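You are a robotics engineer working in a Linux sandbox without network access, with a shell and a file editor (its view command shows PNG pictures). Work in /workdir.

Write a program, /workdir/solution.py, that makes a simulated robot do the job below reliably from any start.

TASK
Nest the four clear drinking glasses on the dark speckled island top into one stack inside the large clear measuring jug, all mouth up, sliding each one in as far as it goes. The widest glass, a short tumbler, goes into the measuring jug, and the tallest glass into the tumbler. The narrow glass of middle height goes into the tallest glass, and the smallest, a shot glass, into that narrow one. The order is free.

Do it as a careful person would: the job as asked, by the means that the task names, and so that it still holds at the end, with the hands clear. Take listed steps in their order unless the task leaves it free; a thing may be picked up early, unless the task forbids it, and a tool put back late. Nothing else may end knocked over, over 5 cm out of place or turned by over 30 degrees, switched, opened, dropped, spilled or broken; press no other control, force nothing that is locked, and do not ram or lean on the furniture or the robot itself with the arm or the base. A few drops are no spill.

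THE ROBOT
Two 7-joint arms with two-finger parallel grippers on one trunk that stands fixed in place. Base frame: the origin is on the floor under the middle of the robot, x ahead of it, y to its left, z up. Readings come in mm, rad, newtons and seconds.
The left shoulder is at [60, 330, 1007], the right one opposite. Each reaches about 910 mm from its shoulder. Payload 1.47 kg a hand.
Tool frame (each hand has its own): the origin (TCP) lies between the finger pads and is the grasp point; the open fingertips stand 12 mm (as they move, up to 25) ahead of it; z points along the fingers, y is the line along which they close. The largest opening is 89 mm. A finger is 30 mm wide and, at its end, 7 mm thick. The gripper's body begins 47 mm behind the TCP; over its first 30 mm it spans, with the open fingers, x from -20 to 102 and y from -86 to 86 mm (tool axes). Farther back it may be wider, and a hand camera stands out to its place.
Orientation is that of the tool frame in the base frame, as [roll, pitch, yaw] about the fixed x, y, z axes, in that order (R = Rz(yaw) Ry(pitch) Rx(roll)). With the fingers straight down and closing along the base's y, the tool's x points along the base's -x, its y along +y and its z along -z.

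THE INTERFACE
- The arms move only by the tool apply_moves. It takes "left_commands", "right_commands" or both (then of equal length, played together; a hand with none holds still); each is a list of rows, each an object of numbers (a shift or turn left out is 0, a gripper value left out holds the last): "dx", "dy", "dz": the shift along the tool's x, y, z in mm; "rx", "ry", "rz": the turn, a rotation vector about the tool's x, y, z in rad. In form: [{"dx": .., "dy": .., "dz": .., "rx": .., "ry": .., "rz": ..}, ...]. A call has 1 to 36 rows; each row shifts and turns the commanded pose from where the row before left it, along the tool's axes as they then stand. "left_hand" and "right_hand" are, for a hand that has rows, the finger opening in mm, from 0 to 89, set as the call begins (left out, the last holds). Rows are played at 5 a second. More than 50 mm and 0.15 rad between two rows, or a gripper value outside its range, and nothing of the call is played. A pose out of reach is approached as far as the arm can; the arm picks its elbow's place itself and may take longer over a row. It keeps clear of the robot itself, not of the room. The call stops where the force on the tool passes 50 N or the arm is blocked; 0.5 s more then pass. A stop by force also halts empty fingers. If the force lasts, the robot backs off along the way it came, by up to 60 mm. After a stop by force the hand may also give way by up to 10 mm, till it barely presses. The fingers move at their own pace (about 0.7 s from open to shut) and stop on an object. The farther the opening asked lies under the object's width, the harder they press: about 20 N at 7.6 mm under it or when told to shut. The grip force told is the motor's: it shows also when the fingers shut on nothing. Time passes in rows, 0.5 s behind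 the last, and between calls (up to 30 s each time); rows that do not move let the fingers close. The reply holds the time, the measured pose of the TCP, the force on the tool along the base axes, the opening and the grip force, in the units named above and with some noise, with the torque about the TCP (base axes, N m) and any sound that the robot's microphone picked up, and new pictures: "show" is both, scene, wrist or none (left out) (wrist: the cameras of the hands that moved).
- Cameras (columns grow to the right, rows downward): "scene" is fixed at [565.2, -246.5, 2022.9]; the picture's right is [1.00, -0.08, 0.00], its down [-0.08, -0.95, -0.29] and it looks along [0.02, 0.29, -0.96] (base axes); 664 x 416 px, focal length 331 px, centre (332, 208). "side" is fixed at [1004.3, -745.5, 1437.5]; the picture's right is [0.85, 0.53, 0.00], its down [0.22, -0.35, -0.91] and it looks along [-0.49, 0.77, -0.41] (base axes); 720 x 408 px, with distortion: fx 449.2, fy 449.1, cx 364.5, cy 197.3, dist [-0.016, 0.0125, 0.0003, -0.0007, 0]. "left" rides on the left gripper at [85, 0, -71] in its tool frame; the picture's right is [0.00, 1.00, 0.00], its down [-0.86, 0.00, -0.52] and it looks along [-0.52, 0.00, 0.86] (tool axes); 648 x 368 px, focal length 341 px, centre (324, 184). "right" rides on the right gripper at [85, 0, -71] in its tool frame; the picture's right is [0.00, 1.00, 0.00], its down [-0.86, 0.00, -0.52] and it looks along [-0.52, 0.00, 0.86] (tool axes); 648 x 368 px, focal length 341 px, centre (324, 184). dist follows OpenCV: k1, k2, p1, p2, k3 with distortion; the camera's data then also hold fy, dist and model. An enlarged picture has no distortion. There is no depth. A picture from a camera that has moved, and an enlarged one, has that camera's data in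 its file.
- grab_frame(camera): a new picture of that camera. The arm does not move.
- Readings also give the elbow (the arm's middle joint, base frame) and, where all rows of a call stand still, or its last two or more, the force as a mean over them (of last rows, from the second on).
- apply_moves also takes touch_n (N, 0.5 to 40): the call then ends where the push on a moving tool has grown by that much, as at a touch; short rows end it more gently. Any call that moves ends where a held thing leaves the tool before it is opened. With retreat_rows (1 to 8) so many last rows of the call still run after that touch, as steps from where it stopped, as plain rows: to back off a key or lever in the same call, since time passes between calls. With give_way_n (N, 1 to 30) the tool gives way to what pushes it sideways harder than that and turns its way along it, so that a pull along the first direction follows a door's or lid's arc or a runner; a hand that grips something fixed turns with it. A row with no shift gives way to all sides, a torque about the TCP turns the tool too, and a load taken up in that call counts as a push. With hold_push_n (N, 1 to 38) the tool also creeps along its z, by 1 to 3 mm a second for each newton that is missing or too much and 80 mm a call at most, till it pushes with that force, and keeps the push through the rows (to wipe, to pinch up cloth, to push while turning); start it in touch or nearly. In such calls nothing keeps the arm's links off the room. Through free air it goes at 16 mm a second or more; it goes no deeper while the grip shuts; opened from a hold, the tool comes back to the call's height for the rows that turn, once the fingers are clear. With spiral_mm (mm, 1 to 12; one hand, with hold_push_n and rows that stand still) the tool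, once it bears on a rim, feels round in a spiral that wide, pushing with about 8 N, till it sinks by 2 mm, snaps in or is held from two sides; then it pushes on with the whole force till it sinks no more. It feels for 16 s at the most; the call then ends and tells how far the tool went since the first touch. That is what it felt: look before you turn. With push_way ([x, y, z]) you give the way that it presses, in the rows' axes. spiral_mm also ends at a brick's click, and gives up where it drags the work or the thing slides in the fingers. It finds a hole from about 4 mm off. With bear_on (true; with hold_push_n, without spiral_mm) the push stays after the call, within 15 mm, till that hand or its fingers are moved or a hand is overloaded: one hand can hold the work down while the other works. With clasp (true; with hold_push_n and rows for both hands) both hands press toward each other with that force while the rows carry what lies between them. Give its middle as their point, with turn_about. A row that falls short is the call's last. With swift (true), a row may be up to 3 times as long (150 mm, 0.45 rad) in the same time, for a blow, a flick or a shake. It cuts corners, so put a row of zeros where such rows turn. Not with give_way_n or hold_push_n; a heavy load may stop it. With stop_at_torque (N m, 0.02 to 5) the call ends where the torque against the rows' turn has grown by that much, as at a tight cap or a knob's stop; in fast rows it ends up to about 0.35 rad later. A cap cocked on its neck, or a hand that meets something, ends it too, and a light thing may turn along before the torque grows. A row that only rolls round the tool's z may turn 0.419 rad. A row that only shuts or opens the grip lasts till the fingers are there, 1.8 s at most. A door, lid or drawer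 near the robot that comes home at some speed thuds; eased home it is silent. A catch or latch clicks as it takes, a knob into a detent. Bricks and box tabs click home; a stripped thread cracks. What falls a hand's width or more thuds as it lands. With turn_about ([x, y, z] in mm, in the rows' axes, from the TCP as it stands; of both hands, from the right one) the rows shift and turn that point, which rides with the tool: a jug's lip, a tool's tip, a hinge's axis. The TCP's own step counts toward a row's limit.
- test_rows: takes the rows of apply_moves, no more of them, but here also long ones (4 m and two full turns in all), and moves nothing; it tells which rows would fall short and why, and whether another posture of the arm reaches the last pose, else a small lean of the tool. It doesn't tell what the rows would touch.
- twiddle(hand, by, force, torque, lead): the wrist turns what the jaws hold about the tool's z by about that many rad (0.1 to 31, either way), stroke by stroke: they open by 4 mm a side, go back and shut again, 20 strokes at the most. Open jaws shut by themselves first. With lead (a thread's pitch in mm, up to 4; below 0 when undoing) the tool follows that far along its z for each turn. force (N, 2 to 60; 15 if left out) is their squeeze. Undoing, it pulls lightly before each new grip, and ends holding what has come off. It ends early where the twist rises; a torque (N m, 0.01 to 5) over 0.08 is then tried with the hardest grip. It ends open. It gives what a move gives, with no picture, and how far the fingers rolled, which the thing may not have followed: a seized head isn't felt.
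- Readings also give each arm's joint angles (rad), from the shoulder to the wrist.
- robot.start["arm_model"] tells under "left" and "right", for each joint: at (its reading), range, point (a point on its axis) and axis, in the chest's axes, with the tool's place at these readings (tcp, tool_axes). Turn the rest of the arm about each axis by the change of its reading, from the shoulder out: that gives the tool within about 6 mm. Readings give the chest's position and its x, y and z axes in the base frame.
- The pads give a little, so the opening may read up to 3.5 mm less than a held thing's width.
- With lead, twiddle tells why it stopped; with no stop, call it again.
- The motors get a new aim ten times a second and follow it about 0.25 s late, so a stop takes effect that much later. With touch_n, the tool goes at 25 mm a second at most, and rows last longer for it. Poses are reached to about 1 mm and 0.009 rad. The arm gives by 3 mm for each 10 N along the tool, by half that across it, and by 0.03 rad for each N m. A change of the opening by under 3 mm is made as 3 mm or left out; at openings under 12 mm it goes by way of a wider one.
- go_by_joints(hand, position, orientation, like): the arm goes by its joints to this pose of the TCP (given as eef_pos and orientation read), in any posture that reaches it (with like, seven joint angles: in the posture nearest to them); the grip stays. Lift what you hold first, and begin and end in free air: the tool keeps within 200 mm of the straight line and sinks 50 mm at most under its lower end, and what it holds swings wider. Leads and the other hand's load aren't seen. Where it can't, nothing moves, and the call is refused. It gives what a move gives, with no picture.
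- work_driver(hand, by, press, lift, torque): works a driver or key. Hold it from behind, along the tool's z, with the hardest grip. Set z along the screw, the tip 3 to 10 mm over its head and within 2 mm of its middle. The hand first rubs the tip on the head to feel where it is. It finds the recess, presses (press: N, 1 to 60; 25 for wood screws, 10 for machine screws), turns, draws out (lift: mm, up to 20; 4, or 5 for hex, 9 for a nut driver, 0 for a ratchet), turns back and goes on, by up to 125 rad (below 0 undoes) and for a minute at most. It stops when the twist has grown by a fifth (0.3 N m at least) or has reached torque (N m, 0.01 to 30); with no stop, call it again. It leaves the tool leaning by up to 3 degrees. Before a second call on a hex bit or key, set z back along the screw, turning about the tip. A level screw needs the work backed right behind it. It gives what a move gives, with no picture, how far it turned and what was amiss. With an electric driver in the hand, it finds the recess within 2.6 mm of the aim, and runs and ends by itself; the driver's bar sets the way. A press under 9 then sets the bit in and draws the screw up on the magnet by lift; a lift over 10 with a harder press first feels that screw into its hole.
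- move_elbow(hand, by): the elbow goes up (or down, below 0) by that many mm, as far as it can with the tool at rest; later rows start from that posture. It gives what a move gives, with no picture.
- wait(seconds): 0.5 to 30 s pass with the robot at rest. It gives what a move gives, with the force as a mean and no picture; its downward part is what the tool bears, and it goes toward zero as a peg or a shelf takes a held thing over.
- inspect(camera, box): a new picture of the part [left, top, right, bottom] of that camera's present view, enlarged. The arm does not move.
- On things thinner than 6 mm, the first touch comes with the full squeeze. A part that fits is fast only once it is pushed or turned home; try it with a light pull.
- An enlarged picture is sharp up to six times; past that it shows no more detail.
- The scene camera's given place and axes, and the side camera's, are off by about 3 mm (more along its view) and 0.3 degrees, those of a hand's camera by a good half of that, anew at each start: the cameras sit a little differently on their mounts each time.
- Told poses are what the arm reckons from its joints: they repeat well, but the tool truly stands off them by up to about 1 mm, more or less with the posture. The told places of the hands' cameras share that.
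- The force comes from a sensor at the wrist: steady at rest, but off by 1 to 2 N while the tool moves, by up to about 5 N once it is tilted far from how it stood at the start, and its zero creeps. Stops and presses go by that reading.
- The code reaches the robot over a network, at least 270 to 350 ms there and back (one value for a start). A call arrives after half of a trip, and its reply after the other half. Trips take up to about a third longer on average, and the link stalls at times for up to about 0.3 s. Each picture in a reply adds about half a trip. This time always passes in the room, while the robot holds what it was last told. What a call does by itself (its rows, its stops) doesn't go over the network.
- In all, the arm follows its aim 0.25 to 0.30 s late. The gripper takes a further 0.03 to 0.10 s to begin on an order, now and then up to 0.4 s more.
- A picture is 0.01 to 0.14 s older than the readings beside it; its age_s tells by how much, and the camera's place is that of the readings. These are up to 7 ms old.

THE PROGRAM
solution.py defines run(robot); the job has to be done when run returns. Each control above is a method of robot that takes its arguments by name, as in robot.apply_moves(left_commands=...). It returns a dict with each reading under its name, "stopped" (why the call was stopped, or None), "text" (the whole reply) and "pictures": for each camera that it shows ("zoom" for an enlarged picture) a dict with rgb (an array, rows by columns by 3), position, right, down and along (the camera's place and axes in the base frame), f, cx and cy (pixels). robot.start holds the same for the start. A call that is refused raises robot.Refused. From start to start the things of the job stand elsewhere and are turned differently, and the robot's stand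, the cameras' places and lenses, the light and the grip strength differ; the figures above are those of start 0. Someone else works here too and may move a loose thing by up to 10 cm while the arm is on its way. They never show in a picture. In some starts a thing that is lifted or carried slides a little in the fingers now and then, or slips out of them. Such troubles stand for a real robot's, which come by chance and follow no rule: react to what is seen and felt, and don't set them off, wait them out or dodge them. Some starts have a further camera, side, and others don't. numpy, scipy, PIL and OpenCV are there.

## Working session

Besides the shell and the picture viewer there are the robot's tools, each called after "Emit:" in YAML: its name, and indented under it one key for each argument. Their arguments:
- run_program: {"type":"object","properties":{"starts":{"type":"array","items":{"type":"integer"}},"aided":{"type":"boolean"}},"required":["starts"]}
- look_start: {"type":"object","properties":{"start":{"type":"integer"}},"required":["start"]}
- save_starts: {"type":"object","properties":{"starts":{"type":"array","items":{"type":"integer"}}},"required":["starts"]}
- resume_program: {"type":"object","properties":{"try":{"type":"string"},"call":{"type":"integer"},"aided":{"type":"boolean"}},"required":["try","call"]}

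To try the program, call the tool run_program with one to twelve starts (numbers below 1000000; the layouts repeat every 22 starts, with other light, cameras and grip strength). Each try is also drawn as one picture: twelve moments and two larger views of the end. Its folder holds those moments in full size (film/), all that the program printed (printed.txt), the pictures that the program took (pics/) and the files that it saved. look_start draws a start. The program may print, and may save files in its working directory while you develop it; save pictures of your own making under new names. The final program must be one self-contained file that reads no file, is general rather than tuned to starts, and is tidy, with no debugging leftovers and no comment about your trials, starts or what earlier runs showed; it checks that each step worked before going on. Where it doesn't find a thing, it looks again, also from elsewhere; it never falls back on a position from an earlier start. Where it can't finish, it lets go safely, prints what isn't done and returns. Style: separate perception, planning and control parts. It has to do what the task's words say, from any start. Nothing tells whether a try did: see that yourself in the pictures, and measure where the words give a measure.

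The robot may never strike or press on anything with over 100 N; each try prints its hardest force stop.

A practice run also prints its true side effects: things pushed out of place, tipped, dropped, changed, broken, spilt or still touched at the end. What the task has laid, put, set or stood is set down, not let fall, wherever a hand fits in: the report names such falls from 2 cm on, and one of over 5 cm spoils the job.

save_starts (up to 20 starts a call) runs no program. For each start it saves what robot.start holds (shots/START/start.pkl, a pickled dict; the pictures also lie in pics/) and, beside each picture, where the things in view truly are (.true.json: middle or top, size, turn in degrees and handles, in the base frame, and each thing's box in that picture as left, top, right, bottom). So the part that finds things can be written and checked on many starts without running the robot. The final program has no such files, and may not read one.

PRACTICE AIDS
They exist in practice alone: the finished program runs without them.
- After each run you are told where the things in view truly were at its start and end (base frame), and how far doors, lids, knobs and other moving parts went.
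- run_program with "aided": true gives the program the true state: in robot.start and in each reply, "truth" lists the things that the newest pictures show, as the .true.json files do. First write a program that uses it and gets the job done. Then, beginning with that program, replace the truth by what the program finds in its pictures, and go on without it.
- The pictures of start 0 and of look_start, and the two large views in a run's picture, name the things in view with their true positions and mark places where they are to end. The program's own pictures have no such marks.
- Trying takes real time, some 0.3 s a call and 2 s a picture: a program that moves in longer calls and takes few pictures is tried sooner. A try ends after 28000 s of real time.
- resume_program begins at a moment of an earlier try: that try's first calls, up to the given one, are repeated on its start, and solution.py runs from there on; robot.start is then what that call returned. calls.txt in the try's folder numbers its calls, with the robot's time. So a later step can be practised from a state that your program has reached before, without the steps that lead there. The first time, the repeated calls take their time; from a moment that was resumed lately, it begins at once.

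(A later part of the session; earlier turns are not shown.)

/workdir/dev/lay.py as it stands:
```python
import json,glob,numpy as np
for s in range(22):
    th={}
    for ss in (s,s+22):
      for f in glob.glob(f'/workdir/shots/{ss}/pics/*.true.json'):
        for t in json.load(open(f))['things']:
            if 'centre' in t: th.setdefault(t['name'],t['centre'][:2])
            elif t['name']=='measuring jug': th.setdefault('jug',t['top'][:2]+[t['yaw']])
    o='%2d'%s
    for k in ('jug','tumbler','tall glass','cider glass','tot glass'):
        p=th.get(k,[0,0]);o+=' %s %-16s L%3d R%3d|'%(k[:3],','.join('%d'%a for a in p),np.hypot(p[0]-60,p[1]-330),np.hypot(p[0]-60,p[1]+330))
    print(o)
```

```bash
cd /workdir && cat src/e_ctrl.py; cat dev/log.py; cat lg.sh; cat dev/pk.py
```

```text
# ----------------------------------------------------------------------------
# Control
# ----------------------------------------------------------------------------

MAX_ROWS, MAX_TURN = 36, 0.12
FAST, LOADED, GENTLE, CREEP = 45.0, 28.0, 5.0, 2.0      # mm a row
TOUCH = 4.0                                             # N
ELBOW_UP = [-0.35, -0.5, 0.0, 1.7, 0.0, 1.5, 0.0]


class Surprise(Exception):
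    """A step has not gone as planned."""


def rows_through(poses, step):
    """Rows of apply_moves that lead from the first pose through the others."""
    points = np.array([point for point, _ in poses])
    turns = Rotation.from_matrix([axes for _, axes in poses])
    spans = np.maximum(np.linalg.norm(np.diff(points, axis=0), axis=1) / step,
                       (turns[:-1].inv() * turns[1:]).magnitude() / MAX_TURN)
    marks = np.r_[0.0, np.cumsum(spans + 1e-6)]
    ticks = np.linspace(0.0, marks[-1], int(np.ceil(marks[-1])) + 1)
    points = np.stack([np.interp(ticks, marks, values) for values in points.T], axis=1)
    turns = Slerp(marks, turns)(ticks)
    back = turns[:-1].inv()
    rows = np.c_[back.apply(np.diff(points, axis=0)), (back * turns[1:]).as_rotvec()]
    return [dict(zip(("dx", "dy", "dz", "rx", "ry", "rz"), row)) for row in rows.tolist()]


class Arm:
    """One arm with its fingers and its camera."""

    def __init__(self, robot, hand):
        self.robot, self.hand = robot, hand
        self.parked = False
        self._note(robot.start)

    def _note(self, reply):
        self.tcp = np.array(reply[f"{self.hand}_eef_pos"], float)
        self.axes = Rotation.from_euler("xyz", reply[f"{self.hand}_orientation"]).as_matrix()
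        self.gap = reply[f"{self.hand}_finger_gap"]
        return reply

    def _play(self, rows, **options):
        return self._note(
            self.robot.apply_moves(**{f"{self.hand}_commands": rows}, **options))

    def follow(self, poses, step, **options):
        """Moves through the poses. Gives why it was stopped, or None."""
        self.parked = False
        rows = rows_through([(self.tcp, self.axes), *poses], step)
        for first in range(0, len(rows), MAX_ROWS):
            stopped = self._play(rows[first:first + MAX_ROWS], **options)["stopped"]
            if stopped:
                return stopped
        return None

    def go(self, poses, step):
        """Moves through free air."""
        stopped = self.follow(poses, step)
        if stopped or length(self.tcp - poses[-1][0]) > 8:
            raise Surprise(stopped or f"the {self.hand} hand fell short")

    def feel(self, poses, step=GENTLE):
        """Moves slowly. Gives whether a touch has ended the move."""
        return self.follow(poses, step, touch_n=TOUCH) is not None

    def swing(self, tcp, axes):
        """Goes to a high pose in an arc round the shoulder."""
        middle = SHOULDER[self.hand][:2]
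        ends = [(length(p[:2] - middle), bearing(p[:2] - middle), p[2])
                for p in (self.tcp, tcp)]
        turns = Rotation.from_euler("z", [[-end[1]] for end in ends], degrees=True)
        between = Slerp([0, 1], turns * Rotation.from_matrix([self.axes, axes]))
        poses = []
        for share, (reach, azimuth, z) in zip(np.linspace(0, 1, 11), np.linspace(*ends, 11)):
            turn = Rotation.from_euler("z", azimuth, degrees=True) * between(share)
            poses.append((np.r_[middle + reach * heading(azimuth), z], turn.as_matrix()))
        self.go(poses[1:], FAST)

    def set_gap(self, gap):
        """Works the fingers and waits till they are there or press on something."""
        closing = gap < self.gap
        for _ in range(3):
            reply = self._play([{}] * 2, **{f"{self.hand}_hand": float(gap)})
            pressing = reply[f"{self.hand}_grip_force"] > 8
            if abs(self.gap - gap) < 3 or closing and pressing:
                break
        return pressing

    def park(self):
        if self.parked:
            return
        tcp, axes = rest_pose(self.hand)
        try:
            self._note(self.robot.go_by_joints(
                hand=self.hand, position=tcp.tolist(), like=ELBOW_UP,
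                orientation=Rotation.from_matrix(axes).as_euler("xyz").tolist()))
        except self.robot.Refused:
            self.swing(tcp, axes)
        self.parked = True

    def view(self):
        reply = self._play([{}], show="wrist")
        return View(reply["pictures"][self.hand], (self.tcp, self.axes, self.gap))


class Job:
    """Looks, plans and moves, one glass at a time, till the stack stands."""

    MAX_MOVES = 24

    def __init__(self, robot):
        self.robot = robot
        self.arms = {hand: Arm(robot, hand) for hand in SHOULDER}
        self.scene = None

    def use(self, hand):
        """The arm, with the other one out of its way."""
        for arm in self.arms.values():
            if arm.hand != hand:
                arm.park()
        return self.arms[hand]

    # Looking

    def overview(self):
        """The scene camera's view, put together from four enlarged quarters."""
        rows, columns = self.robot.start["pictures"]["scene"]["rgb"].shape[:2]
        tiles = [[self.robot.inspect(camera="scene", box=[
            left, top, left + columns // 2, top + rows // 2])["pictures"]["zoom"]
            for left in (0, columns // 2)] for top in (0, rows // 2)]
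        rgb = np.vstack([np.hstack([tile["rgb"] for tile in row]) for row in tiles])
        return View({**tiles[0][0], "rgb": rgb})

    def look_at(self, places, looked):
        """Views of those places from above that are not yet among `looked`."""
        def sweep(xy):
            hand = nearer_hand(xy)
            return hand, bearing(xy - SHOULDER[hand][:2]) * -np.sign(SHOULDER[hand][1])

        for xy in sorted(places, key=sweep):
            if all(length(xy - other) > 100 for other in looked):
                looked.append(xy)
                arm = self.use(nearer_hand(xy))
                arm.swing(*vantage(arm.hand, xy))
                yield arm.view()

    def survey(self):
        views, looked = [self.overview()], []
        for arm in self.arms.values():
            arm.park()
        spotter = Spotter(VESSELS)
        spotter.add(views[0])
        for wide in (False, False, True, False):
            verdict = spotter.verdict()
            places = [side for xy, _ in verdict.values() for side in flanks(xy)]
            if wide and not all(sure for _, sure in verdict.values()):
                places = search_places()
            for view in self.look_at(places, looked):
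                views.append(view)
                spotter.add(view)
        places = {vessel: xy for vessel, (xy, _) in spotter.verdict().items()}
        self.scene = Scene(places, find_handle(views, places[JUG]),
                           map_clutter(views, places))

    def locate(self, view, vessel):
        """Corrects the vessel's place from a near view. Gives how far off it was."""
        scene = self.scene
        xy = scene.places[vessel]
        for half in (20.0, 130.0):
            found = (find_jug(view, xy, half) if vessel is JUG
                     else find_rim(view, scene.rim_heights(vessel), vessel, xy, half))
            if found is not None:
                self.scene = scene.seen_at(vessel, found[:2])
                return length(found[:2] - xy)
        raise Surprise(f"the {vessel.name} is not where it was")

    # Moving

    def station(self, grip):
        arm = self.arms[grip.hand]
        return grip.station_of(arm.tcp, arm.axes)

    def check_hold(self, grip):
        if abs(self.arms[grip.hand].gap - grip.width) > 4.5:
            raise Surprise(f"the {grip.vessel.name} is not in the hand")

    def travel(self, grip, end, loaded):
        """Goes up, across and down to a station."""
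        arm = self.arms[grip.hand]
        way = plan_way(self.scene, grip, self.station(grip), end, loaded)
        if way is None:
            raise Surprise(f"no way is free for the {grip.hand} hand")
        rising = way[0][2] > self.station(grip)[2] + 3
        for leg in (way[:1], way[1:]) if rising else (way,):
            arm.go([grip.pose(station) for station in leg], LOADED if loaded else FAST)
        if way[-1][2] > end[2] + 8 and arm.feel([grip.pose(end)]):
            raise Surprise(f"the {grip.hand} hand has met something")

    def withdraw(self, grip):
        """Takes the empty hand up and back into free air."""
        arm, station = self.arms[grip.hand], self.station(grip)
        free = approach_start(grip, station)
        way = high_way(grip, [station, free], max(free[2], station[2]))
        for leg in (way[:1], way[1:]):
            arm.follow([grip.pose(station) for station in leg], LOADED)

    def take(self, move):
        """Grips and lifts the vessel. Gives False if it stands elsewhere now."""
        grip, (hover, grasp, _) = move.grip, move.pick
        arm = self.use(grip.hand)
        arm.set_gap(grip.open_gap)
        arm.swing(*grip.pose(approach_start(grip, hover)))
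        self.travel(grip, hover, False)
        if self.locate(arm.view(), grip.vessel) > 10:
            return False
        grasp = grip.station(self.scene.rim(grip.vessel), grip.azimuth(grasp))
        if arm.feel([grip.pose(grip.shifted(grasp, up=grip.depth + 3)), grip.pose(grasp)]):
            raise Surprise(f"the fingers have met the {grip.vessel.name}")
        arm.set_gap(0.0)
        self.check_hold(grip)
        arm.go([grip.pose(grip.shifted(grasp, -3.0, LIFT))], GENTLE)
        self.check_hold(grip)
        return True

    def let_go(self, grip):
        arm = self.arms[grip.hand]
        arm.set_gap(grip.width + 10)

    def stand(self, grip, spot):
        """Sets the held vessel down on the top."""
        arm = self.arms[grip.hand]
        _, put = plan_put(self.scene, grip, spot, self.station(grip))
        if put is None:
            raise Surprise(f"the {grip.vessel.name} can't be set down there")
        self.travel(grip, put[0], True)
        self.check_hold(grip)
        arm.feel([grip.pose(grip.shifted(put[1], up=-6.0))], CREEP)
        self.let_go(grip)
        self.scene = self.scene.moved(grip.vessel, spot)

    def nest(self, grip):
        """Slides the held glass into its host."""
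        arm, glass = self.arms[grip.hand], grip.vessel
        for _ in range(4):
            _, put = plan_put(self.scene, grip, None, None)
            if put is None:
                raise Surprise(f"the {HOST[glass].name} is out of this hand's reach")
            self.travel(grip, put[0], True)
            view = arm.view()
            self.check_hold(grip)
            if self.locate(view, HOST[glass]) < 10:
                break
        put = put_stations(self.scene, grip, None, put[-1][3])
        nominal = self.station(grip)[:3]
        held = find_held_rim(view, glass, nominal)
        if held is not None:
            put[:, :3] -= held - nominal
        end = put[-1]
        arm.go([grip.pose(put[1])], 15.0)
        if not arm.feel([grip.pose(s) for s in (*put[2:-1], grip.shifted(end, up=27.0))]):
            arm.feel([grip.pose(grip.shifted(end, up=-6.0))], CREEP)
        self.check_hold(grip)
        short = self.station(grip)[2] - end[2]
        print("short", short)
        if short > 35:
            raise Surprise(f"the {glass.name} has not gone in")
        self.let_go(grip)
        self.scene = self.scene.moved(glass, self.station(grip)[:2], True)
        if glass in (NARROW, SHOT):
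            self.seat(grip)

    def seat(self, grip):
        """Feels whether the released glass still stands proud, wedged across its
        host's facets; then it is eased up, turned, and let slide in again."""
        arm, glass = self.arms[grip.hand], grip.vessel
        rims = self.scene.rim_heights(glass)
        level = max(rims[glass] + 6, *(z + 1.5 for g, z in rims.items()
                                       if g.radius > glass.radius))
        for _ in range(4):
            station = self.station(grip)
            station[2] = level + grip.depth
            arm.follow([grip.pose(station)], GENTLE)
            turn = plan_twist(self.scene, grip, grip.shifted(station, up=9.0))
            if turn is None or not arm.set_gap(grip.width - 4):
                break
            arm.set_gap(0.0)
            arm.follow([grip.pose(grip.shifted(station, up=9.0))], CREEP)
            arm.follow([grip.pose(np.r_[turn[:3], skew])
                        for skew in np.linspace(station[3], turn[3], 7)], CREEP)
            arm.feel([grip.pose(grip.shifted(turn, up=-14.0))], CREEP)
            self.let_go(grip)
        self.let_go(grip)

    def check_placed(self, grip):
        arm = self.arms[grip.hand]
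        station = self.station(grip)
        arm.go([grip.pose(grip.shifted(station, up=grip.depth + 35))], 15.0)
        self.locate(arm.view(), grip.vessel)

    def carry_out(self, move):
        grip = move.grip
        if self.take(move):
            if move.spot is None:
                self.nest(grip)
            else:
                self.stand(grip, move.spot)
            self.check_placed(grip)
        self.withdraw(grip)

    def work(self):
        self.survey()
        for _ in range(self.MAX_MOVES):
            move = plan_next(self.scene)
            if move is None:
                break
            try:
                self.carry_out(move)
            except Surprise as surprise:
                print("SURPRISE", surprise)
                if not self.recover(move):
                    break
        for arm in self.arms.values():
            arm.park()


def run(robot):
    Job(robot).work()


# ---------------- development overlay ----------------
import pickle, sys, time, traceback
np.set_printoptions(precision=1,suppress=True,linewidth=200)
_print=print
def print(*a):
    with open('log.txt','a') as f:_print(*a,file=f)
    if str(a[0]).startswith(('SURP','Not','The')):_print(*a)
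NM={JUG:'measuring jug',TUMBLER:'tumbler',TALL:'tall glass',NARROW:'cider glass',SHOT:'tot glass'}
class Proxy:
    def __init__(s,r):
        s.r=r;s.start=r.start;s.Refused=r.Refused;s.truth={};s.n=0;s.last=r.start;s.upd(r.start);s.grip=None;s.old={}
    def upd(s,rep):
        s.fresh=set()
        for k in rep.get('truth') or []:
            s.truth[k['name']+('' if 'centre' in k else ' top')]=k
            if 'centre' in k:s.fresh.add(k['name'])
    def place(s,v):
        if v is JUG:return np.array(s.truth['measuring jug top']['top'][:2])
        return np.array(s.truth[NM[v]]['centre'][:2])
    def __getattr__(s,name):
        def call(**k):
            rep=getattr(s.r,name)(**k);s.n+=1;s.upd(rep)
            if 'clock' in rep:s.last=rep
            who=[f.name for f in traceback.extract_stack()[:-1] if f.name not in('_play','follow','<genexpr>','<listcomp>','carry_out','work','run')][-2:]
            h=k.get('hand') or k.get('camera') or ('left' if 'left_commands' in k else 'right')
            line='%3d t%5.1f %s %s'%(s.n,s.last['clock'],'/'.join(who),h[0])
            if h in SHOULDER and h+'_eef_pos' in rep:
                line+=' %s gap %.1f/%.0f F%s q%s'%(np.array(rep[h+'_eef_pos']),rep[h+'_finger_gap'],rep[h+'_grip_force'],np.array(rep[h+'_force']),np.array(rep[h+'_joint angles']))
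                g=s.grip
                if g and g.hand==h and NM[g.vessel] in s.fresh and rep[h+'_grip_force']>5:
                    t=s.truth[NM[g.vessel]];ax=Rotation.from_euler('xyz',rep[h+'_orientation']).as_matrix();st=g.station_of(np.array(rep[h+'_eef_pos']),ax)
                    line+=' HELD %s tilt %s'%(turned(np.r_[s.place(g.vessel),t['centre'][2]+g.vessel.height/2]-st[:3],-g.azimuth(st)),t['tilt'])
            for v in VESSELS:
                if NM[v] in s.fresh and not(s.grip and v in JOB.scene.load(s.grip.vessel) and rep.get(s.grip.hand+'_grip_force',0)>5 and rep[s.grip.hand+'_finger_gap']>3):
                    t=s.truth[NM[v]];p=np.r_[t['centre'],t['tilt'],(t['yaw']-s.truth.get(NM[HOST.get(v,v)],t)['yaw']+18)%36-18 if v in(NARROW,SHOT) and length(s.place(v)-s.place(HOST[v]))<10 else 0]
                    if v in s.old and length(p-s.old[v])>2.5:line+=' [%s now %s]'%(v.name,p.astype(int))
                    if v not in s.old or length(p-s.old[v])>2.5:s.old[v]=p
            if rep.get('stopped'):line+=' STOP '+('touch' if 'as much as was asked' in rep['stopped'] else rep['stopped'])
            for l in rep['text'].split('\n'):
                if 'sound' in l or 'heard' in l:line+=' SOUND '+l
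            print(line)
            if rep.get('pictures'):
                p=dict(list(rep['pictures'].values())[0]);p['rgb']=cv2.imencode('.png',p['rgb'])[1]
                sc=JOB.scene
                pickle.dump(dict(pic=p,hand=h,who=who,state={a:b for a,b in s.last.items() if a not in('pictures','text','truth')},truth=dict(s.truth),fresh=s.fresh,
                    grip=s.grip and (s.grip.hand,s.grip.vessel.name,s.grip.lean,s.grip.side),nested=sc and [v.name for v in sc.nested],places=sc and {v.name:q for v,q in sc.places.items()}),open('p%03d_%s.pkl'%(s.n,who[0] if who[1]=='view' else who[1]),'wb'))
            return rep
        return call
def wrap(name,truthf):
    f=globals()[name]
    def g(*a,**k):
        r=f(*a,**k)
        t=truthf(*a,**k) if PX.truth else None
        print('      ',name,r,'' if t is None else 'true %s err %s'%(t,None if r is None else r-t))
        return t if CHEAT and t is not None else r
    globals()[name]=g
def trim(v):
    t=PX.truth[NM[v]];return np.r_[t['centre'][:2],t['centre'][2]+v.height/2]
wrap('find_rim',lambda view,rims,glass,*a:trim(glass))
wrap('find_held_rim',lambda view,glass,*a:trim(glass))
wrap('find_jug',lambda *a:PX.place(JUG))
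_co=Job.carry_out
def co(self,m):
    g=PX.grip=m.grip
    print('MOVE %s %s%s L%d s%d sk%d,%d c%d $%.0f'%(g.hand,g.vessel.name,'' if m.spot is None else str(m.spot.astype(int)),g.lean,g.side,m.pick[1][3],m.put[-1][3],self.scene.clearance(g.body(m.pick),self.scene.load(g.vessel)),m.cost),'cpu %.0f'%time.process_time())
    return _co(self,m)
co.__name__='carry_out'
Job.carry_out=co
def cheat_recover(self,move):
    g=move.grip;arm=self.arms[g.hand];arm.view()
    if abs(arm.gap-g.width)<4.5:self.stand(g,self.scene.places[g.vessel])
    self.withdraw(g);arm.swing(*vantage(g.hand,PX.place(g.vessel)));arm.view();arm.park();PX.grab_frame(camera='scene')
    if any(PX.truth[NM[v]]['tilt']>8 for v in GLASSES):return False
    self.scene=replace(self.scene,places={v:PX.place(v) for v in VESSELS},nested=frozenset(v for v in GLASSES if length(PX.place(v)-PX.place(HOST[v]))<20))
    self.n=getattr(self,'n',0)+1
    return self.n<4
if not hasattr(Job,'recover'):Job.recover=cheat_recover
def run(robot):
    global PX,JOB
    PX=Proxy(robot);JOB=Job(PX)
    JOB.work()
#!/bin/bash
sed -e 's/ q\[[^]]*\]//' -e 's/  */ /g' -e 's/\[ /[/g' /workdir/runs/$1*/log.txt
import sys,time,pickle,glob,os
exec(''.join(open('/workdir/src/'+f).read() for f in('a_head.py','b_perc.py','c_perc2.py','d_plan.py')))
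np.set_printoptions(precision=1,suppress=True,linewidth=200)
NM={JUG:'measuring jug',TUMBLER:'tumbler',TALL:'tall glass',NARROW:'cider glass',SHOT:'tot glass'}
BY={v.name:v for v in VESSELS}
def load(f):
    d=pickle.load(open(f,'rb'));p=d['pic'];p['rgb']=cv2.imdecode(p['rgb'],1);h=d['hand'];s=d['state'];tool=None
    if h in SHOULDER:tool=(np.array(s[h+'_eef_pos']),Rotation.from_euler('xyz',s[h+'_orientation']).as_matrix(),s[h+'_finger_gap'])
    d['tool']=tool;d['view']=View(p,tool);return d
def trim(d,v):
    t=d['truth']
    if v is JUG:return np.r_[t['measuring jug top']['top'][:2],1045]
    t=t[NM[v]];return np.r_[t['centre'][:2],t['centre'][2]+v.height/2]
def sheet(fs,n=2,scale=1,out='/workdir/v/a.png'):
    ims=[load(f)['pic']['rgb'][...,::-1] if isinstance(f,str) else f for f in fs];ims+=[ims[0]*0]*(-len(ims)%n)
    cv2.imwrite(out,cv2.resize(np.vstack([np.hstack(ims[i:i+n]) for i in range(0,len(ims),n)]),None,fx=scale,fy=scale,interpolation=cv2.INTER_AREA))
if __name__=='__main__':sheet(sys.argv[1:])
```

```bash
cd /workdir && ./lg.sh 014_start4 | cut -c1-220 | tail -n 60; echo ======; ./lg.sh 014_start7 | cut -c1-220 | sed -n 20,90p
```

```text
 76 t162.4 travel/go l [484.4 475.9 1107.3] gap 77.0/0 F[-0.7 0.6 -0.7]
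 77 t165.0 travel/feel l [483.9 476.4 1066.5] gap 77.0/0 F[-0.5 0.6 -0.8]
 78 t166.0 take/view l [484.1 476.4 1066.3] gap 77.0/0 F[-0.8 0.3 -0.8]
 find_rim [500.5 483.6 1006.6] true [503. 483. 1010.] err [-2.5 0.6 -3.4]
 79 t168.8 take/feel l [499.4 481.4 1028. ] gap 77.0/0 F[-0.6 0. -0.7]
 80 t170.4 take/set_gap l [499.2 481.6 1027.8] gap 53.6/28 F[-0.4 0.4 -0.8] HELD [0.5 0.1 -0.1] tilt 0
 81 t172.0 take/go l [497.2 481.3 1043. ] gap 53.6/28 F[-0.7 0.1 -3.7] HELD [0.2 -0.6 -0.3] tilt 0
 82 t174.0 travel/go l [497.9 480.4 1188.4] gap 53.6/27 F[-0.2 0.4 -3.7] HELD [-0.5 -0.4 0.3] tilt 0
 83 t179.8 travel/go l [476. -185.9 1188.9] gap 53.6/28 F[0.2 1.7 -2.7] HELD [0.1 -0.4 -0.2] tilt 0
 84 t180.8 nest/view l [475.7 -185.5 1189.3] gap 53.6/28 F[0.2 1.5 -2.6] HELD [-0.2 0.2 0.4] tilt 0
 find_rim [512.6 -229.5 1046.6] true [513. -231. 1040.] err [-0.4 1.5 6.6]
 find_held_rim [477.7 -187. 1175.9] true [478. -188. 1172.] err [-0.3 1. 3.9]
 85 t182.7 nest/go l [510.6 -228.1 1177.6] gap 53.6/28 F[-0.1 1.7 -2.5] HELD [-0.4 -0.7 0.1] tilt 0
 86 t187.8 nest/feel l [511. -228.5 1075.8] gap 53.6/28 F[0.5 2.4 -2.2] HELD [-0.2 -1.4 -0.1] tilt 0
 87 t190.2 nest/feel l [510.5 -228.3 1067.7] gap 53.6/28 F[0.3 2.7 -1. ] HELD [-0.5 -0.5 0. ] tilt 0 STOP touch
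short 19.40000000000009
 88 t191.6 let_go/set_gap l [510.5 -228.4 1067.8] gap 63.3/0 F[-0.1 1.8 0. ] [narrow glass now [512 -231 995 0 17]] [shot glass now [512 -231 1018 0 2]]
 89 t192.6 nest/seat l [510.5 -228.4 1067.8] gap 63.3/0 F[0.3 1.7 0.2]
 90 t194.5 seat/set_gap l [510.4 -228.2 1068.2] gap 53.6/16 F[0.9 1.9 0.6] HELD [-0.4 -0.5 -0.5] tilt 0
 91 t195.7 seat/set_gap l [510.6 -228.2 1068.2] gap 53.6/27 F[0.9 1.9 0.5] HELD [-0.5 -0.7 -0.5] tilt 0
 92 t197.5 nest/seat l [510.4 -228.7 1077. ] gap 53.6/27 F[-0.1 1.9 -4.9] HELD [0.6 -0. -1.3] tilt 1 [tall glass now [513 -232 979 1 0]]
 93 t199.1 nest/seat l [509.3 -229.2 1077.8] gap 53.6/28 F[-0.1 1.7 -5.5] HELD [-0.3 -0. -1.1] tilt 1
 94 t201.4 seat/feel l [509.4 -228.6 1068.6] gap 53.6/28 F[0.4 2.3 -2.4] HELD [-0.1 -0.6 -0.9] tilt 1 [tall glass now [513 -230 970 1 0]] STOP touch
 95 t202.8 let_go/set_gap l [509.5 -229.3 1068.8] gap 63.3/0 F[0. 1.6 -0.2]
 96 t203.8 nest/seat l [509.4 -229.3 1067.9] gap 63.3/0 F[-0.5 1.6 -0.1]
 97 t205.8 seat/set_gap l [509.3 -228.6 1068.6] gap 53.6/17 F[0.5 2.8 2.1] HELD [0.8 0. -0.9] tilt 1
 98 t207.0 seat/set_gap l [509.4 -228.9 1068.7] gap 53.6/28 F[0.2 3.1 2.7] HELD [0.6 0.2 -1. ] tilt 1
 99 t208.8 nest/seat l [509.7 -229.8 1076.4] gap 53.6/28 F[0.3 1.6 -5.3] HELD [-0.2 0.8 -1.7] tilt 1 [tall glass now [513 -231 978 1 0]]
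100 t210.4 nest/seat l [510.2 -227.7 1077.5] gap 53.6/28 F[0.8 2.4 -2.2] HELD [0.7 0.1 -0.8] tilt 1 [tall glass now [514 -230 970 1 0]]
101 t212.9 seat/feel l [509. -228.6 1068.4] gap 53.6/27 F[0.3 2.4 -2.3] HELD [-0.5 0.1 -0.7] tilt 1 STOP touch
102 t214.3 let_go/set_gap l [509.3 -229.3 1068.6] gap 63.3/0 F[0.2 1.8 0.4] [narrow glass now [513 -230 978 0 -1]] [shot glass now [513 -230 1002 0 2]]
103 t215.3 nest/seat l [509.4 -229.3 1068.6] gap 63.3/0 F[0.3 1.7 0.2]
104 t216.7 seat/set_gap l [509.5 -229.2 1068.4] gap 49.2/0 F[0.9 2. 2.2]
105 t218.2 let_go/set_gap l [509.5 -229.2 1068.3] gap 63.3/0 F[-0.1 1.7 0.7]
106 t219.5 check_placed/go l [509.6 -228.9 1111.7] gap 63.3/0 F[-0.1 1.6 -0.3]
107 t220.5 check_placed/view l [509.5 -228.9 1112.1] gap 63.3/0 F[-0.1 1.7 0.2]
 find_rim [511. -225.1 1025.7] true [513. -230. 1033.] err [-2. 4.9 -7.3]
108 t222.0 co/withdraw l [509.7 -228.7 1167.5] gap 63.3/0 F[0. 1.8 0.8]
109 t224.8 co/withdraw l [414.3 -113.1 1167.7] gap 63.3/0 F[0.2 1.8 0.3]
MOVE right tumbler L58 s0 sk0,0 c94 $20 cpu 13
110 t227.0 use/park l [318.9 548.7 1260.3] gap 63.3/0 F[-0.7 0.2 -0.8]
111 t228.2 take/set_gap r [320.3 -548.9 1259.7] gap 88.8/0 F[0. -0.3 -0.1]
112 t232.2 swing/go r [505.2 56.2 1163.1] gap 88.8/0 F[0.1 -0.4 0.6]
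113 t233.4 travel/go r [506.1 55.1 1103.2] gap 88.8/0 F[-0.4 -0.1 0.3]
114 t236.4 travel/feel r [506.1 56.2 1052. ] gap 88.8/0 F[-0.4 -0.1 0.1]
115 t237.4 take/view r [506. 56.2 1052.5] gap 88.8/0 F[-0.2 -0.1 0.2]
 find_rim [530.3 74. 999.5] true [528. 75. 1000.] err [2.3 -1. -0.5]
116 t240.4 take/feel r [525.2 72.3 1013.5] gap 88.8/0 F[0. -0.1 0.1]
117 t242.5 take/set_gap r [524.3 72.3 1013.5] gap 67.0/28 F[0. -0.4 0.2] HELD [-0.1 0.3 0.1] tilt 0
118 t244.1 take/go r [522.7 71. 1028.3] gap 67.0/28 F[-0.3 0.2 -2. ] HELD [-0.1 -0.7 0.3] tilt 0
119 t246.2 travel/go r [523.1 70.4 1158.6] gap 0.0/21 F[-0.1 -0.4 0.6] HELD [-52791.7 39202.2 -61047. ] tilt 18 [tumbler now [-65040 -4914 -59952 18 0]] STOP stopped in row 6 (right hand): the held thing left the tool; t
SURPRISE stopped in row 6 (right hand): the held thing left the tool; the commanded pose is now the measured one
120 t247.3 cheat_recover/view r [523.3 70.4 1158.8] gap 0.0/21 F[0. 0. 0.2] HELD [-52791.9 39202.3 -61047.2] tilt 18
121 t248.5 cheat_recover/withdraw r [523.4 70.5 1164.1] gap 0.0/21 F[-0.1 -0.1 0.1] HELD [-52870.3 39096.7 -61052.5] tilt 18
122 t249.5 cheat_recover/withdraw r [520.3 67.2 1162.9] gap 0.0/21 F[-0.2 -0.2 0.3] HELD [-52787.5 39202.8 -61051.3] tilt 18
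123 t257.7 swing/go r [-98.8 -960.9 1222.3] gap 0.0/21 F[0. -0.5 0. ] HELD [19263.3 -62143.1 -61110.7] tilt 18
124 t263.1 swing/go r [-625.9 -380.2 1256.1] gap 0.0/21 F[0.4 -0.3 0. ] HELD [64569.5 17.4 -61144.5] tilt 18
125 t264.8 cheat_recover/view r [-625.9 -378.9 1255.9] gap 0.0/21 F[0.4 -0.3 0. ] HELD [64569.6 18.7 -61144.3] tilt 18
126 t268.8 cheat_recover/park r [319.8 -549.6 1260.3] gap 0.0/22 F[0.1 -0.2 0. ] HELD [-47384.1 -45233.5 -61148.7] tilt 18
127 t268.8 <module>/cheat_recover s
======
 20 t 39.6 swing/go r [745.5 -279.6 1258.8] gap 88.9/0 F[-0.2 0.1 0. ]
 21 t 41.5 look_at/view r [745.5 -278.3 1257.7] gap 88.9/0 F[-0.3 0. 0.1]
 22 t 43.3 swing/go r [728.9 -172.1 1260. ] gap 88.9/0 F[-0.1 0.2 0.2]
 23 t 44.3 look_at/view r [728.7 -171.8 1260.1] gap 88.9/0 F[0. 0. 0.2]
 24 t 46.9 swing/go r [616.3 -100.1 1259.3] gap 88.9/0 F[-0.3 0.4 0.3]
 25 t 48.8 look_at/view r [615.4 -100. 1259.3] gap 88.9/0 F[-0.4 0.1 0.1]
 26 t 51.7 swing/go r [444.8 -147.3 1259.7] gap 88.9/0 F[-0.2 0.2 0.2]
 27 t 53.5 look_at/view r [443.7 -147.2 1259.7] gap 88.9/0 F[-0.4 0. 0.2]
MOVE left measuring jug[717 62] L31 s1 sk0,-3 c70 $23 cpu 13
 28 t 65.9 use/park r [321.9 -547.3 1260.1] gap 88.9/0 F[-0.1 0.1 0. ]
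 29 t 67.5 take/set_gap l [320.6 548.7 1260.3] gap 31.0/0 F[-0.2 0. -0.2]
 30 t 71.8 swing/go l [624.5 129.1 1151.9] gap 31.0/0 F[0.6 0. 0. ]
 31 t 74.5 travel/go l [758.6 62.6 1110.9] gap 31.0/0 F[-0.1 0.2 0. ]
 32 t 76.4 take/view l [758.4 62.4 1108.3] gap 31.0/0 F[0.2 0. -0.1]
 find_jug [752.9 1.5] true [753. 3.] err [-0.1 -1.5]
 33 t 80.0 take/feel l [773.8 57.5 1049. ] gap 31.0/0 F[0.1 -0.1 0. ]
 34 t 81.7 take/set_gap l [773.7 57.4 1048.9] gap 6.8/28 F[-0.2 0.3 0.1] HELD [-0. 3.8 -0.5] tilt 1
 35 t 83.2 take/go l [770.5 58.5 1062.7] gap 6.8/28 F[0.1 -0.4 -2.2] HELD [1.2 8.7 -2.3] tilt 3
 36 t 84.6 travel/go l [737.5 117.2 1062.7] gap 6.8/28 F[-0.4 -0.4 -1.9] HELD [1. 7.7 -2.3] tilt 2
 37 t 87.3 stand/feel l [737.7 117.5 1051.5] gap 6.8/28 F[0. -0.4 -0.4] HELD [0.5 7.3 -2.1] tilt 2 STOP touch
 38 t 88.8 let_go/set_gap l [737.7 118.1 1051.6] gap 17.3/0 F[0.6 0.2 0.1] [measuring jug now [732 60 972 0 0]]
 39 t 90.7 check_placed/go l [737.6 117.4 1112. ] gap 16.9/0 F[-0.1 -0.2 -0.4]
 40 t 91.8 check_placed/view l [737.6 117.5 1112.5] gap 16.9/0 F[0.1 -0.4 -0.2]
 find_jug [721.1 69.4] true [721. 70.] err [0.1 -0.6]
 41 t 93.3 co/withdraw l [737.6 117.3 1152.6] gap 16.9/0 F[0. -0.2 -0.1]
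 42 t 95.5 co/withdraw l [599. 174.9 1153.9] gap 16.9/0 F[0.2 -0.3 0.1]
MOVE right shot glass[546 72] L67 s0 sk-26,-50 c11 $29 cpu 14
 43 t 97.7 use/park l [319.2 549.2 1259.9] gap 16.9/0 F[-0.4 -0.1 -0.2]
 44 t100.0 take/set_gap r [320.8 -548.4 1260.2] gap 70.9/0 F[0.1 0.2 0.1]
 45 t104.5 swing/go r [760.4 -210. 1162.8] gap 70.9/0 F[-0.3 0.2 0.1]
 46 t107.4 travel/go r [908.5 -183.1 1102.2] gap 70.9/0 F[-0.1 0. 0.3]
 47 t112.1 travel/feel r [908.7 -184.1 1028. ] gap 70.9/0 F[-0.2 0. 0.3]
 48 t113.1 take/view r [908.7 -184.1 1028. ] gap 70.9/0 F[-0.1 0. 0.4]
 find_rim [947. -197. 975.1] true [947. -196. 975.5] err [-0. -1. -0.4]
 49 t116.4 take/feel r [936.6 -192.9 986.1] gap 70.9/0 F[0. 0.2 0.2]
 50 t118.0 take/set_gap r [936.6 -193. 986.7] gap 47.5/28 F[0.1 0. 0.1] HELD [-0.5 0.2 0.6] tilt 0
 51 t119.7 take/go r [933.1 -192.1 1002.1] gap 47.5/28 F[0.1 0.2 -0.9] HELD [-1. 0.2 0.2] tilt 1
 52 t121.1 travel/go r [932.5 -191.1 1039. ] gap 47.5/28 F[0.2 0.3 -0.9] HELD [-1.4 0.1 0.3] tilt 1
 53 t126.0 travel/go r [534.1 71.9 1147.4] gap 46.8/26 F[0. -0.1 -0.9] HELD [-1.3 -0.1 -0.1] tilt 1
 54 t132.9 travel/feel r [535. 75.7 1000.9] gap 46.8/26 F[0. 0.1 -0.7] HELD [-2.2 -0.1 0.4] tilt 1
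 55 t135.9 stand/feel r [534.7 74.5 986.6] gap 46.8/26 F[0.1 -0.1 0.3] HELD [-1.8 -0.8 0.7] tilt 1 STOP touch
 56 t137.3 let_go/set_gap r [534.5 74.7 986.7] gap 56.9/0 F[-0.2 0.1 0.4] [shot glass now [544 72 938 0 0]]
 57 t139.0 check_placed/go r [534.3 74.4 1033. ] gap 56.9/0 F[-0.2 0.2 0.3]
 58 t140.0 check_placed/view r [534.4 74.4 1033.1] gap 56.9/0 F[-0.3 0.1 0.2]
 find_rim [544. 71.4 975.9] true [544. 72. 975.5] err [0. -0.6 0.4]
 59 t142.1 co/withdraw r [535.6 74. 1161.3] gap 56.9/0 F[-0.1 0. 0.2]
 60 t143.1 co/withdraw r [532.8 74.4 1162.5] gap 56.9/0 F[-0.2 0.3 0.2]
MOVE left measuring jug[753 3] L31 s-1 sk0,3 c98 $11 cpu 14
 61 t146.3 use/park r [320.1 -549.2 1260.4] gap 56.9/0 F[-0.1 0.3 0.1]
 62 t147.7 take/set_gap l [320.5 548.4 1259.9] gap 31.0/0 F[0.2 -0.1 -0.3]
 63 t151.2 swing/go l [541.9 77.5 1154.1] gap 31.0/0 F[0.5 0. 0. ]
 64 t153.9 travel/go l [680.5 24.2 1109.7] gap 31.0/0 F[0.1 -0.4 -0.3]
 65 t155.8 take/view l [680.5 24.1 1108. ] gap 31.0/0 F[-0.2 0.1 0.1]
 find_jug [721. 68.4] true [721. 70.] err [0. -1.6]
 66 t159.4 take/feel l [694.7 17.4 1048.3] gap 31.0/0 F[0.4 0. 0.1]
 67 t161.1 take/set_gap l [694.9 17.4 1049.3] gap 6.8/28 F[1.1 -0.2 0.3] HELD [1.9 -2.2 -0.9] tilt 0
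 68 t162.6 take/go l [692.9 18.8 1062.6] gap 6.5/28 F[0.1 -0.5 -1.3] HELD [1.2 -8.3 -3.2] tilt 2
 69 t164.0 travel/go l [727.1 -48.7 1063.2] gap 6.5/28 F[0. 0.1 -1.5] HELD [1.5 -6.7 -2.8] tilt 2
 70 t166.6 stand/feel l [726.1 -50.3 1051.7] gap 6.8/28 F[-0.3 0. -1. ] HELD [2.2 -5.7 -2.3] tilt 2 STOP touch
 71 t168.0 let_go/set_gap l [726.5 -50. 1051.9] gap 16.9/0 F[0.3 -0.2 0.1] [measuring jug now [762 -14 972 0 0]]
 72 t170.0 check_placed/go l [727. -50.3 1113.7] gap 16.9/0 F[-0.2 0.1 -0.3]
 73 t171.0 check_placed/view l [727. -50.3 1112.9] gap 16.9/0 F[0. -0.1 -0.1]
 find_jug [751.4 -5. ] true [751. -4.] err [0.4 -1. ]
 74 t172.4 co/withdraw l [726.5 -50. 1122.5] gap 16.9/0 F[-0.1 -0.1 -0.1]
 75 t174.6 co/withdraw l [591.4 14. 1153.8] gap 16.9/0 F[-0.1 -0.5 0.1]
MOVE left narrow glass L10 s0 sk-16,0 c30 $11 cpu 15
 76 t177.1 take/set_gap l [591.4 13.9 1152.7] gap 76.3/0 F[-0.1 -0.1 -0.2]
 77 t180.0 swing/go l [536.7 442.1 1167.1] gap 76.3/0 F[0.1 -0.2 -0.3]
 78 t182.7 travel/go l [683.5 476.7 1104.9] gap 76.3/0 F[-0.1 0. 0. ]
 79 t186.2 travel/feel l [682.8 476.8 1063.8] gap 76.3/0 F[-0.2 0. -0.3]
 80 t187.2 take/view l [682.8 476.8 1064.1] gap 76.3/0 F[-0.2 0.2 -0.2]
```

```bash
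cd /workdir && ls runs | tr '\n' ' '; ls runs/014_start4; python dev/lay.py
```

```text
003_start3 004_start3 005_start3 006_start3 007_start13 008_start13 008_start35 008_start57 009_start0 009_start1 009_start11 009_start14 009_start2 009_start3 009_start4 009_start5 009_start6 009_start7 009_start8 009_start9 010_start0 010_start3 010_start9 011_start0 011_start3 011_start9 012_start9 013_start9 014_start0 014_start1 014_start14 014_start2 014_start4 014_start5 014_start7 014_start8 calls.txt
film
film.png
log.txt
p001_overview.pkl
p002_overview.pkl
p003_overview.pkl
p004_overview.pkl
p008_look_at.pkl
p010_look_at.pkl
p012_look_at.pkl
p014_look_at.pkl
p016_look_at.pkl
p019_look_at.pkl
p021_look_at.pkl
p023_look_at.pkl
p025_look_at.pkl
p027_look_at.pkl
p033_take.pkl
p037_cheat_recover.pkl
p041_cheat_recover.pkl
p043_cheat_recover.pkl
p048_take.pkl
p055_take.pkl
p062_nest.pkl
p071_check_placed.pkl
p078_take.pkl
p084_nest.pkl
p107_check_placed.pkl
p115_take.pkl
p120_cheat_recover.pkl
p125_cheat_recover.pkl
p127_cheat_recover.pkl
pics
printed.txt
solution.py
 0 jug 895,61,33        L877 R922| tum 513,159          L484 R666| tal 626,-320         L861 R566| cid 565,404          L510 R890| tot 911,-86          L947 R885|
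 1 jug 799,55,172       L788 R833| tum 580,-28          L631 R601| tal 726,-231         L870 R673| cid 579,393          L522 R889| tot 863,-167         L944 R819|
 2 jug 782,43,-20       L776 R812| tum 578,78           L576 R659| tal 738,-254         L894 R682| cid 636,531          L610 R1035| tot 773,-109         L837 R746|
 3 jug 612,0,0          L643 R643| tum 516,269          L460 R752| tal 537,-252         L752 R483| cid 542,486          L506 R947| tot 727,-110         L799 R702|
 4 jug 862,-37,137      L881 R853| tum 528,75           L532 R618| tal 513,-231         L721 R463| cid 503,483          L468 R925| tot 736,-173         L842 R693|
 5 jug 789,-196,95      L898 R741| tum 620,53           L624 R678| tal 727,-327         L936 R667| cid 647,311          L587 R869| tot 896,-100         L940 R867|
 6 jug 745,109,-10      L719 R813| tum 550,117          L534 R663| tal 556,-4           L597 R593| cid 536,326          L476 R810| tot 893,-15          L901 R890|
 7 jug 753,3,-43        L766 R768| tum 526,297          L467 R781| tal 512,-42          L585 R535| cid 690,478          L647 R1024| tot 947,-196         L1031 R897|
 8 jug 848,-14,-117     L859 R848| tum 685,92           L668 R754| tal 542,-40          L607 R562| cid 598,545          L579 R1027| tot 747,-184         L858 R702|
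 9 jug 735,-171,0       L840 R693| tum 607,164          L571 R737| tal 553,-386         L869 R496| cid 538,368          L479 R845| tot 920,-196         L1008 R870|
10 jug 676,0,0          L698 R698| tum 567,211          L520 R741| tal 779,-146         L862 R742| cid 660,403          L604 R947| tot 893,-60          L919 R875|
11 jug 610,0,0          L641 R641| tum 539,135          L517 R667| tal 610,-353         L876 R550| cid 528,285          L470 R772| tot 811,-63          L847 R797|
12 jug 770,61,178       L759 R810| tum 535,-10          L584 R572| tal 524,-332         L808 R464| cid 586,487          L548 R971| tot 855,-145         L926 R816|
13 jug 789,67,0         L774 R830| tum 592,190          L550 R743| tal 605,12           L630 R643| cid 559,333          L499 R829| tot 886,-142         L951 R847|
14 jug 550,-491,117     L956 R515| tum 578,-292         L809 R519| tal 221,-675         L1017 R380| cid 791,-123         L859 R759| tot 438,-613         L1015 R472|
15 jug 843,-62,86       L875 R827| tum 638,112          L617 R727| tal 713,-167         L820 R673| cid 604,383          L546 R896| tot 800,-230         L928 R746|
16 jug 719,38,63        L720 R754| tum 520,180          L483 R686| tal 547,-301         L797 R487| cid 634,223          L583 R797| tot 739,-119         L814 R711|
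17 jug 813,-89,-60      L861 R790| tum 625,102          L609 R711| tal 539,4            L579 R583| cid 540,503          L510 R961| tot 670,-200         L808 R623|
18 jug 772,65,-55       L759 R814| tum 602,302          L542 R832| tal 514,-309         L783 R454| cid 510,566          L508 R1002| tot 845,-125         L907 R811|
19 jug 723,-45,15       L761 R721| tum 513,-7           L564 R556| tal 548,-329         L820 R488| cid 606,459          L561 R959| tot 905,-129         L961 R868|
20 jug 713,-131,26      L799 R682| tum 520,93           L517 R624| tal 562,-38          L622 R580| cid 603,220          L554 R772| tot 885,-187         L973 R837|
21 jug 745,-67,-1       L791 R733| tum 523,-63          L607 R534| tal 644,-204         L791 R597| cid 523,389          L466 R855| tot 902,-153         L970 R860|
```

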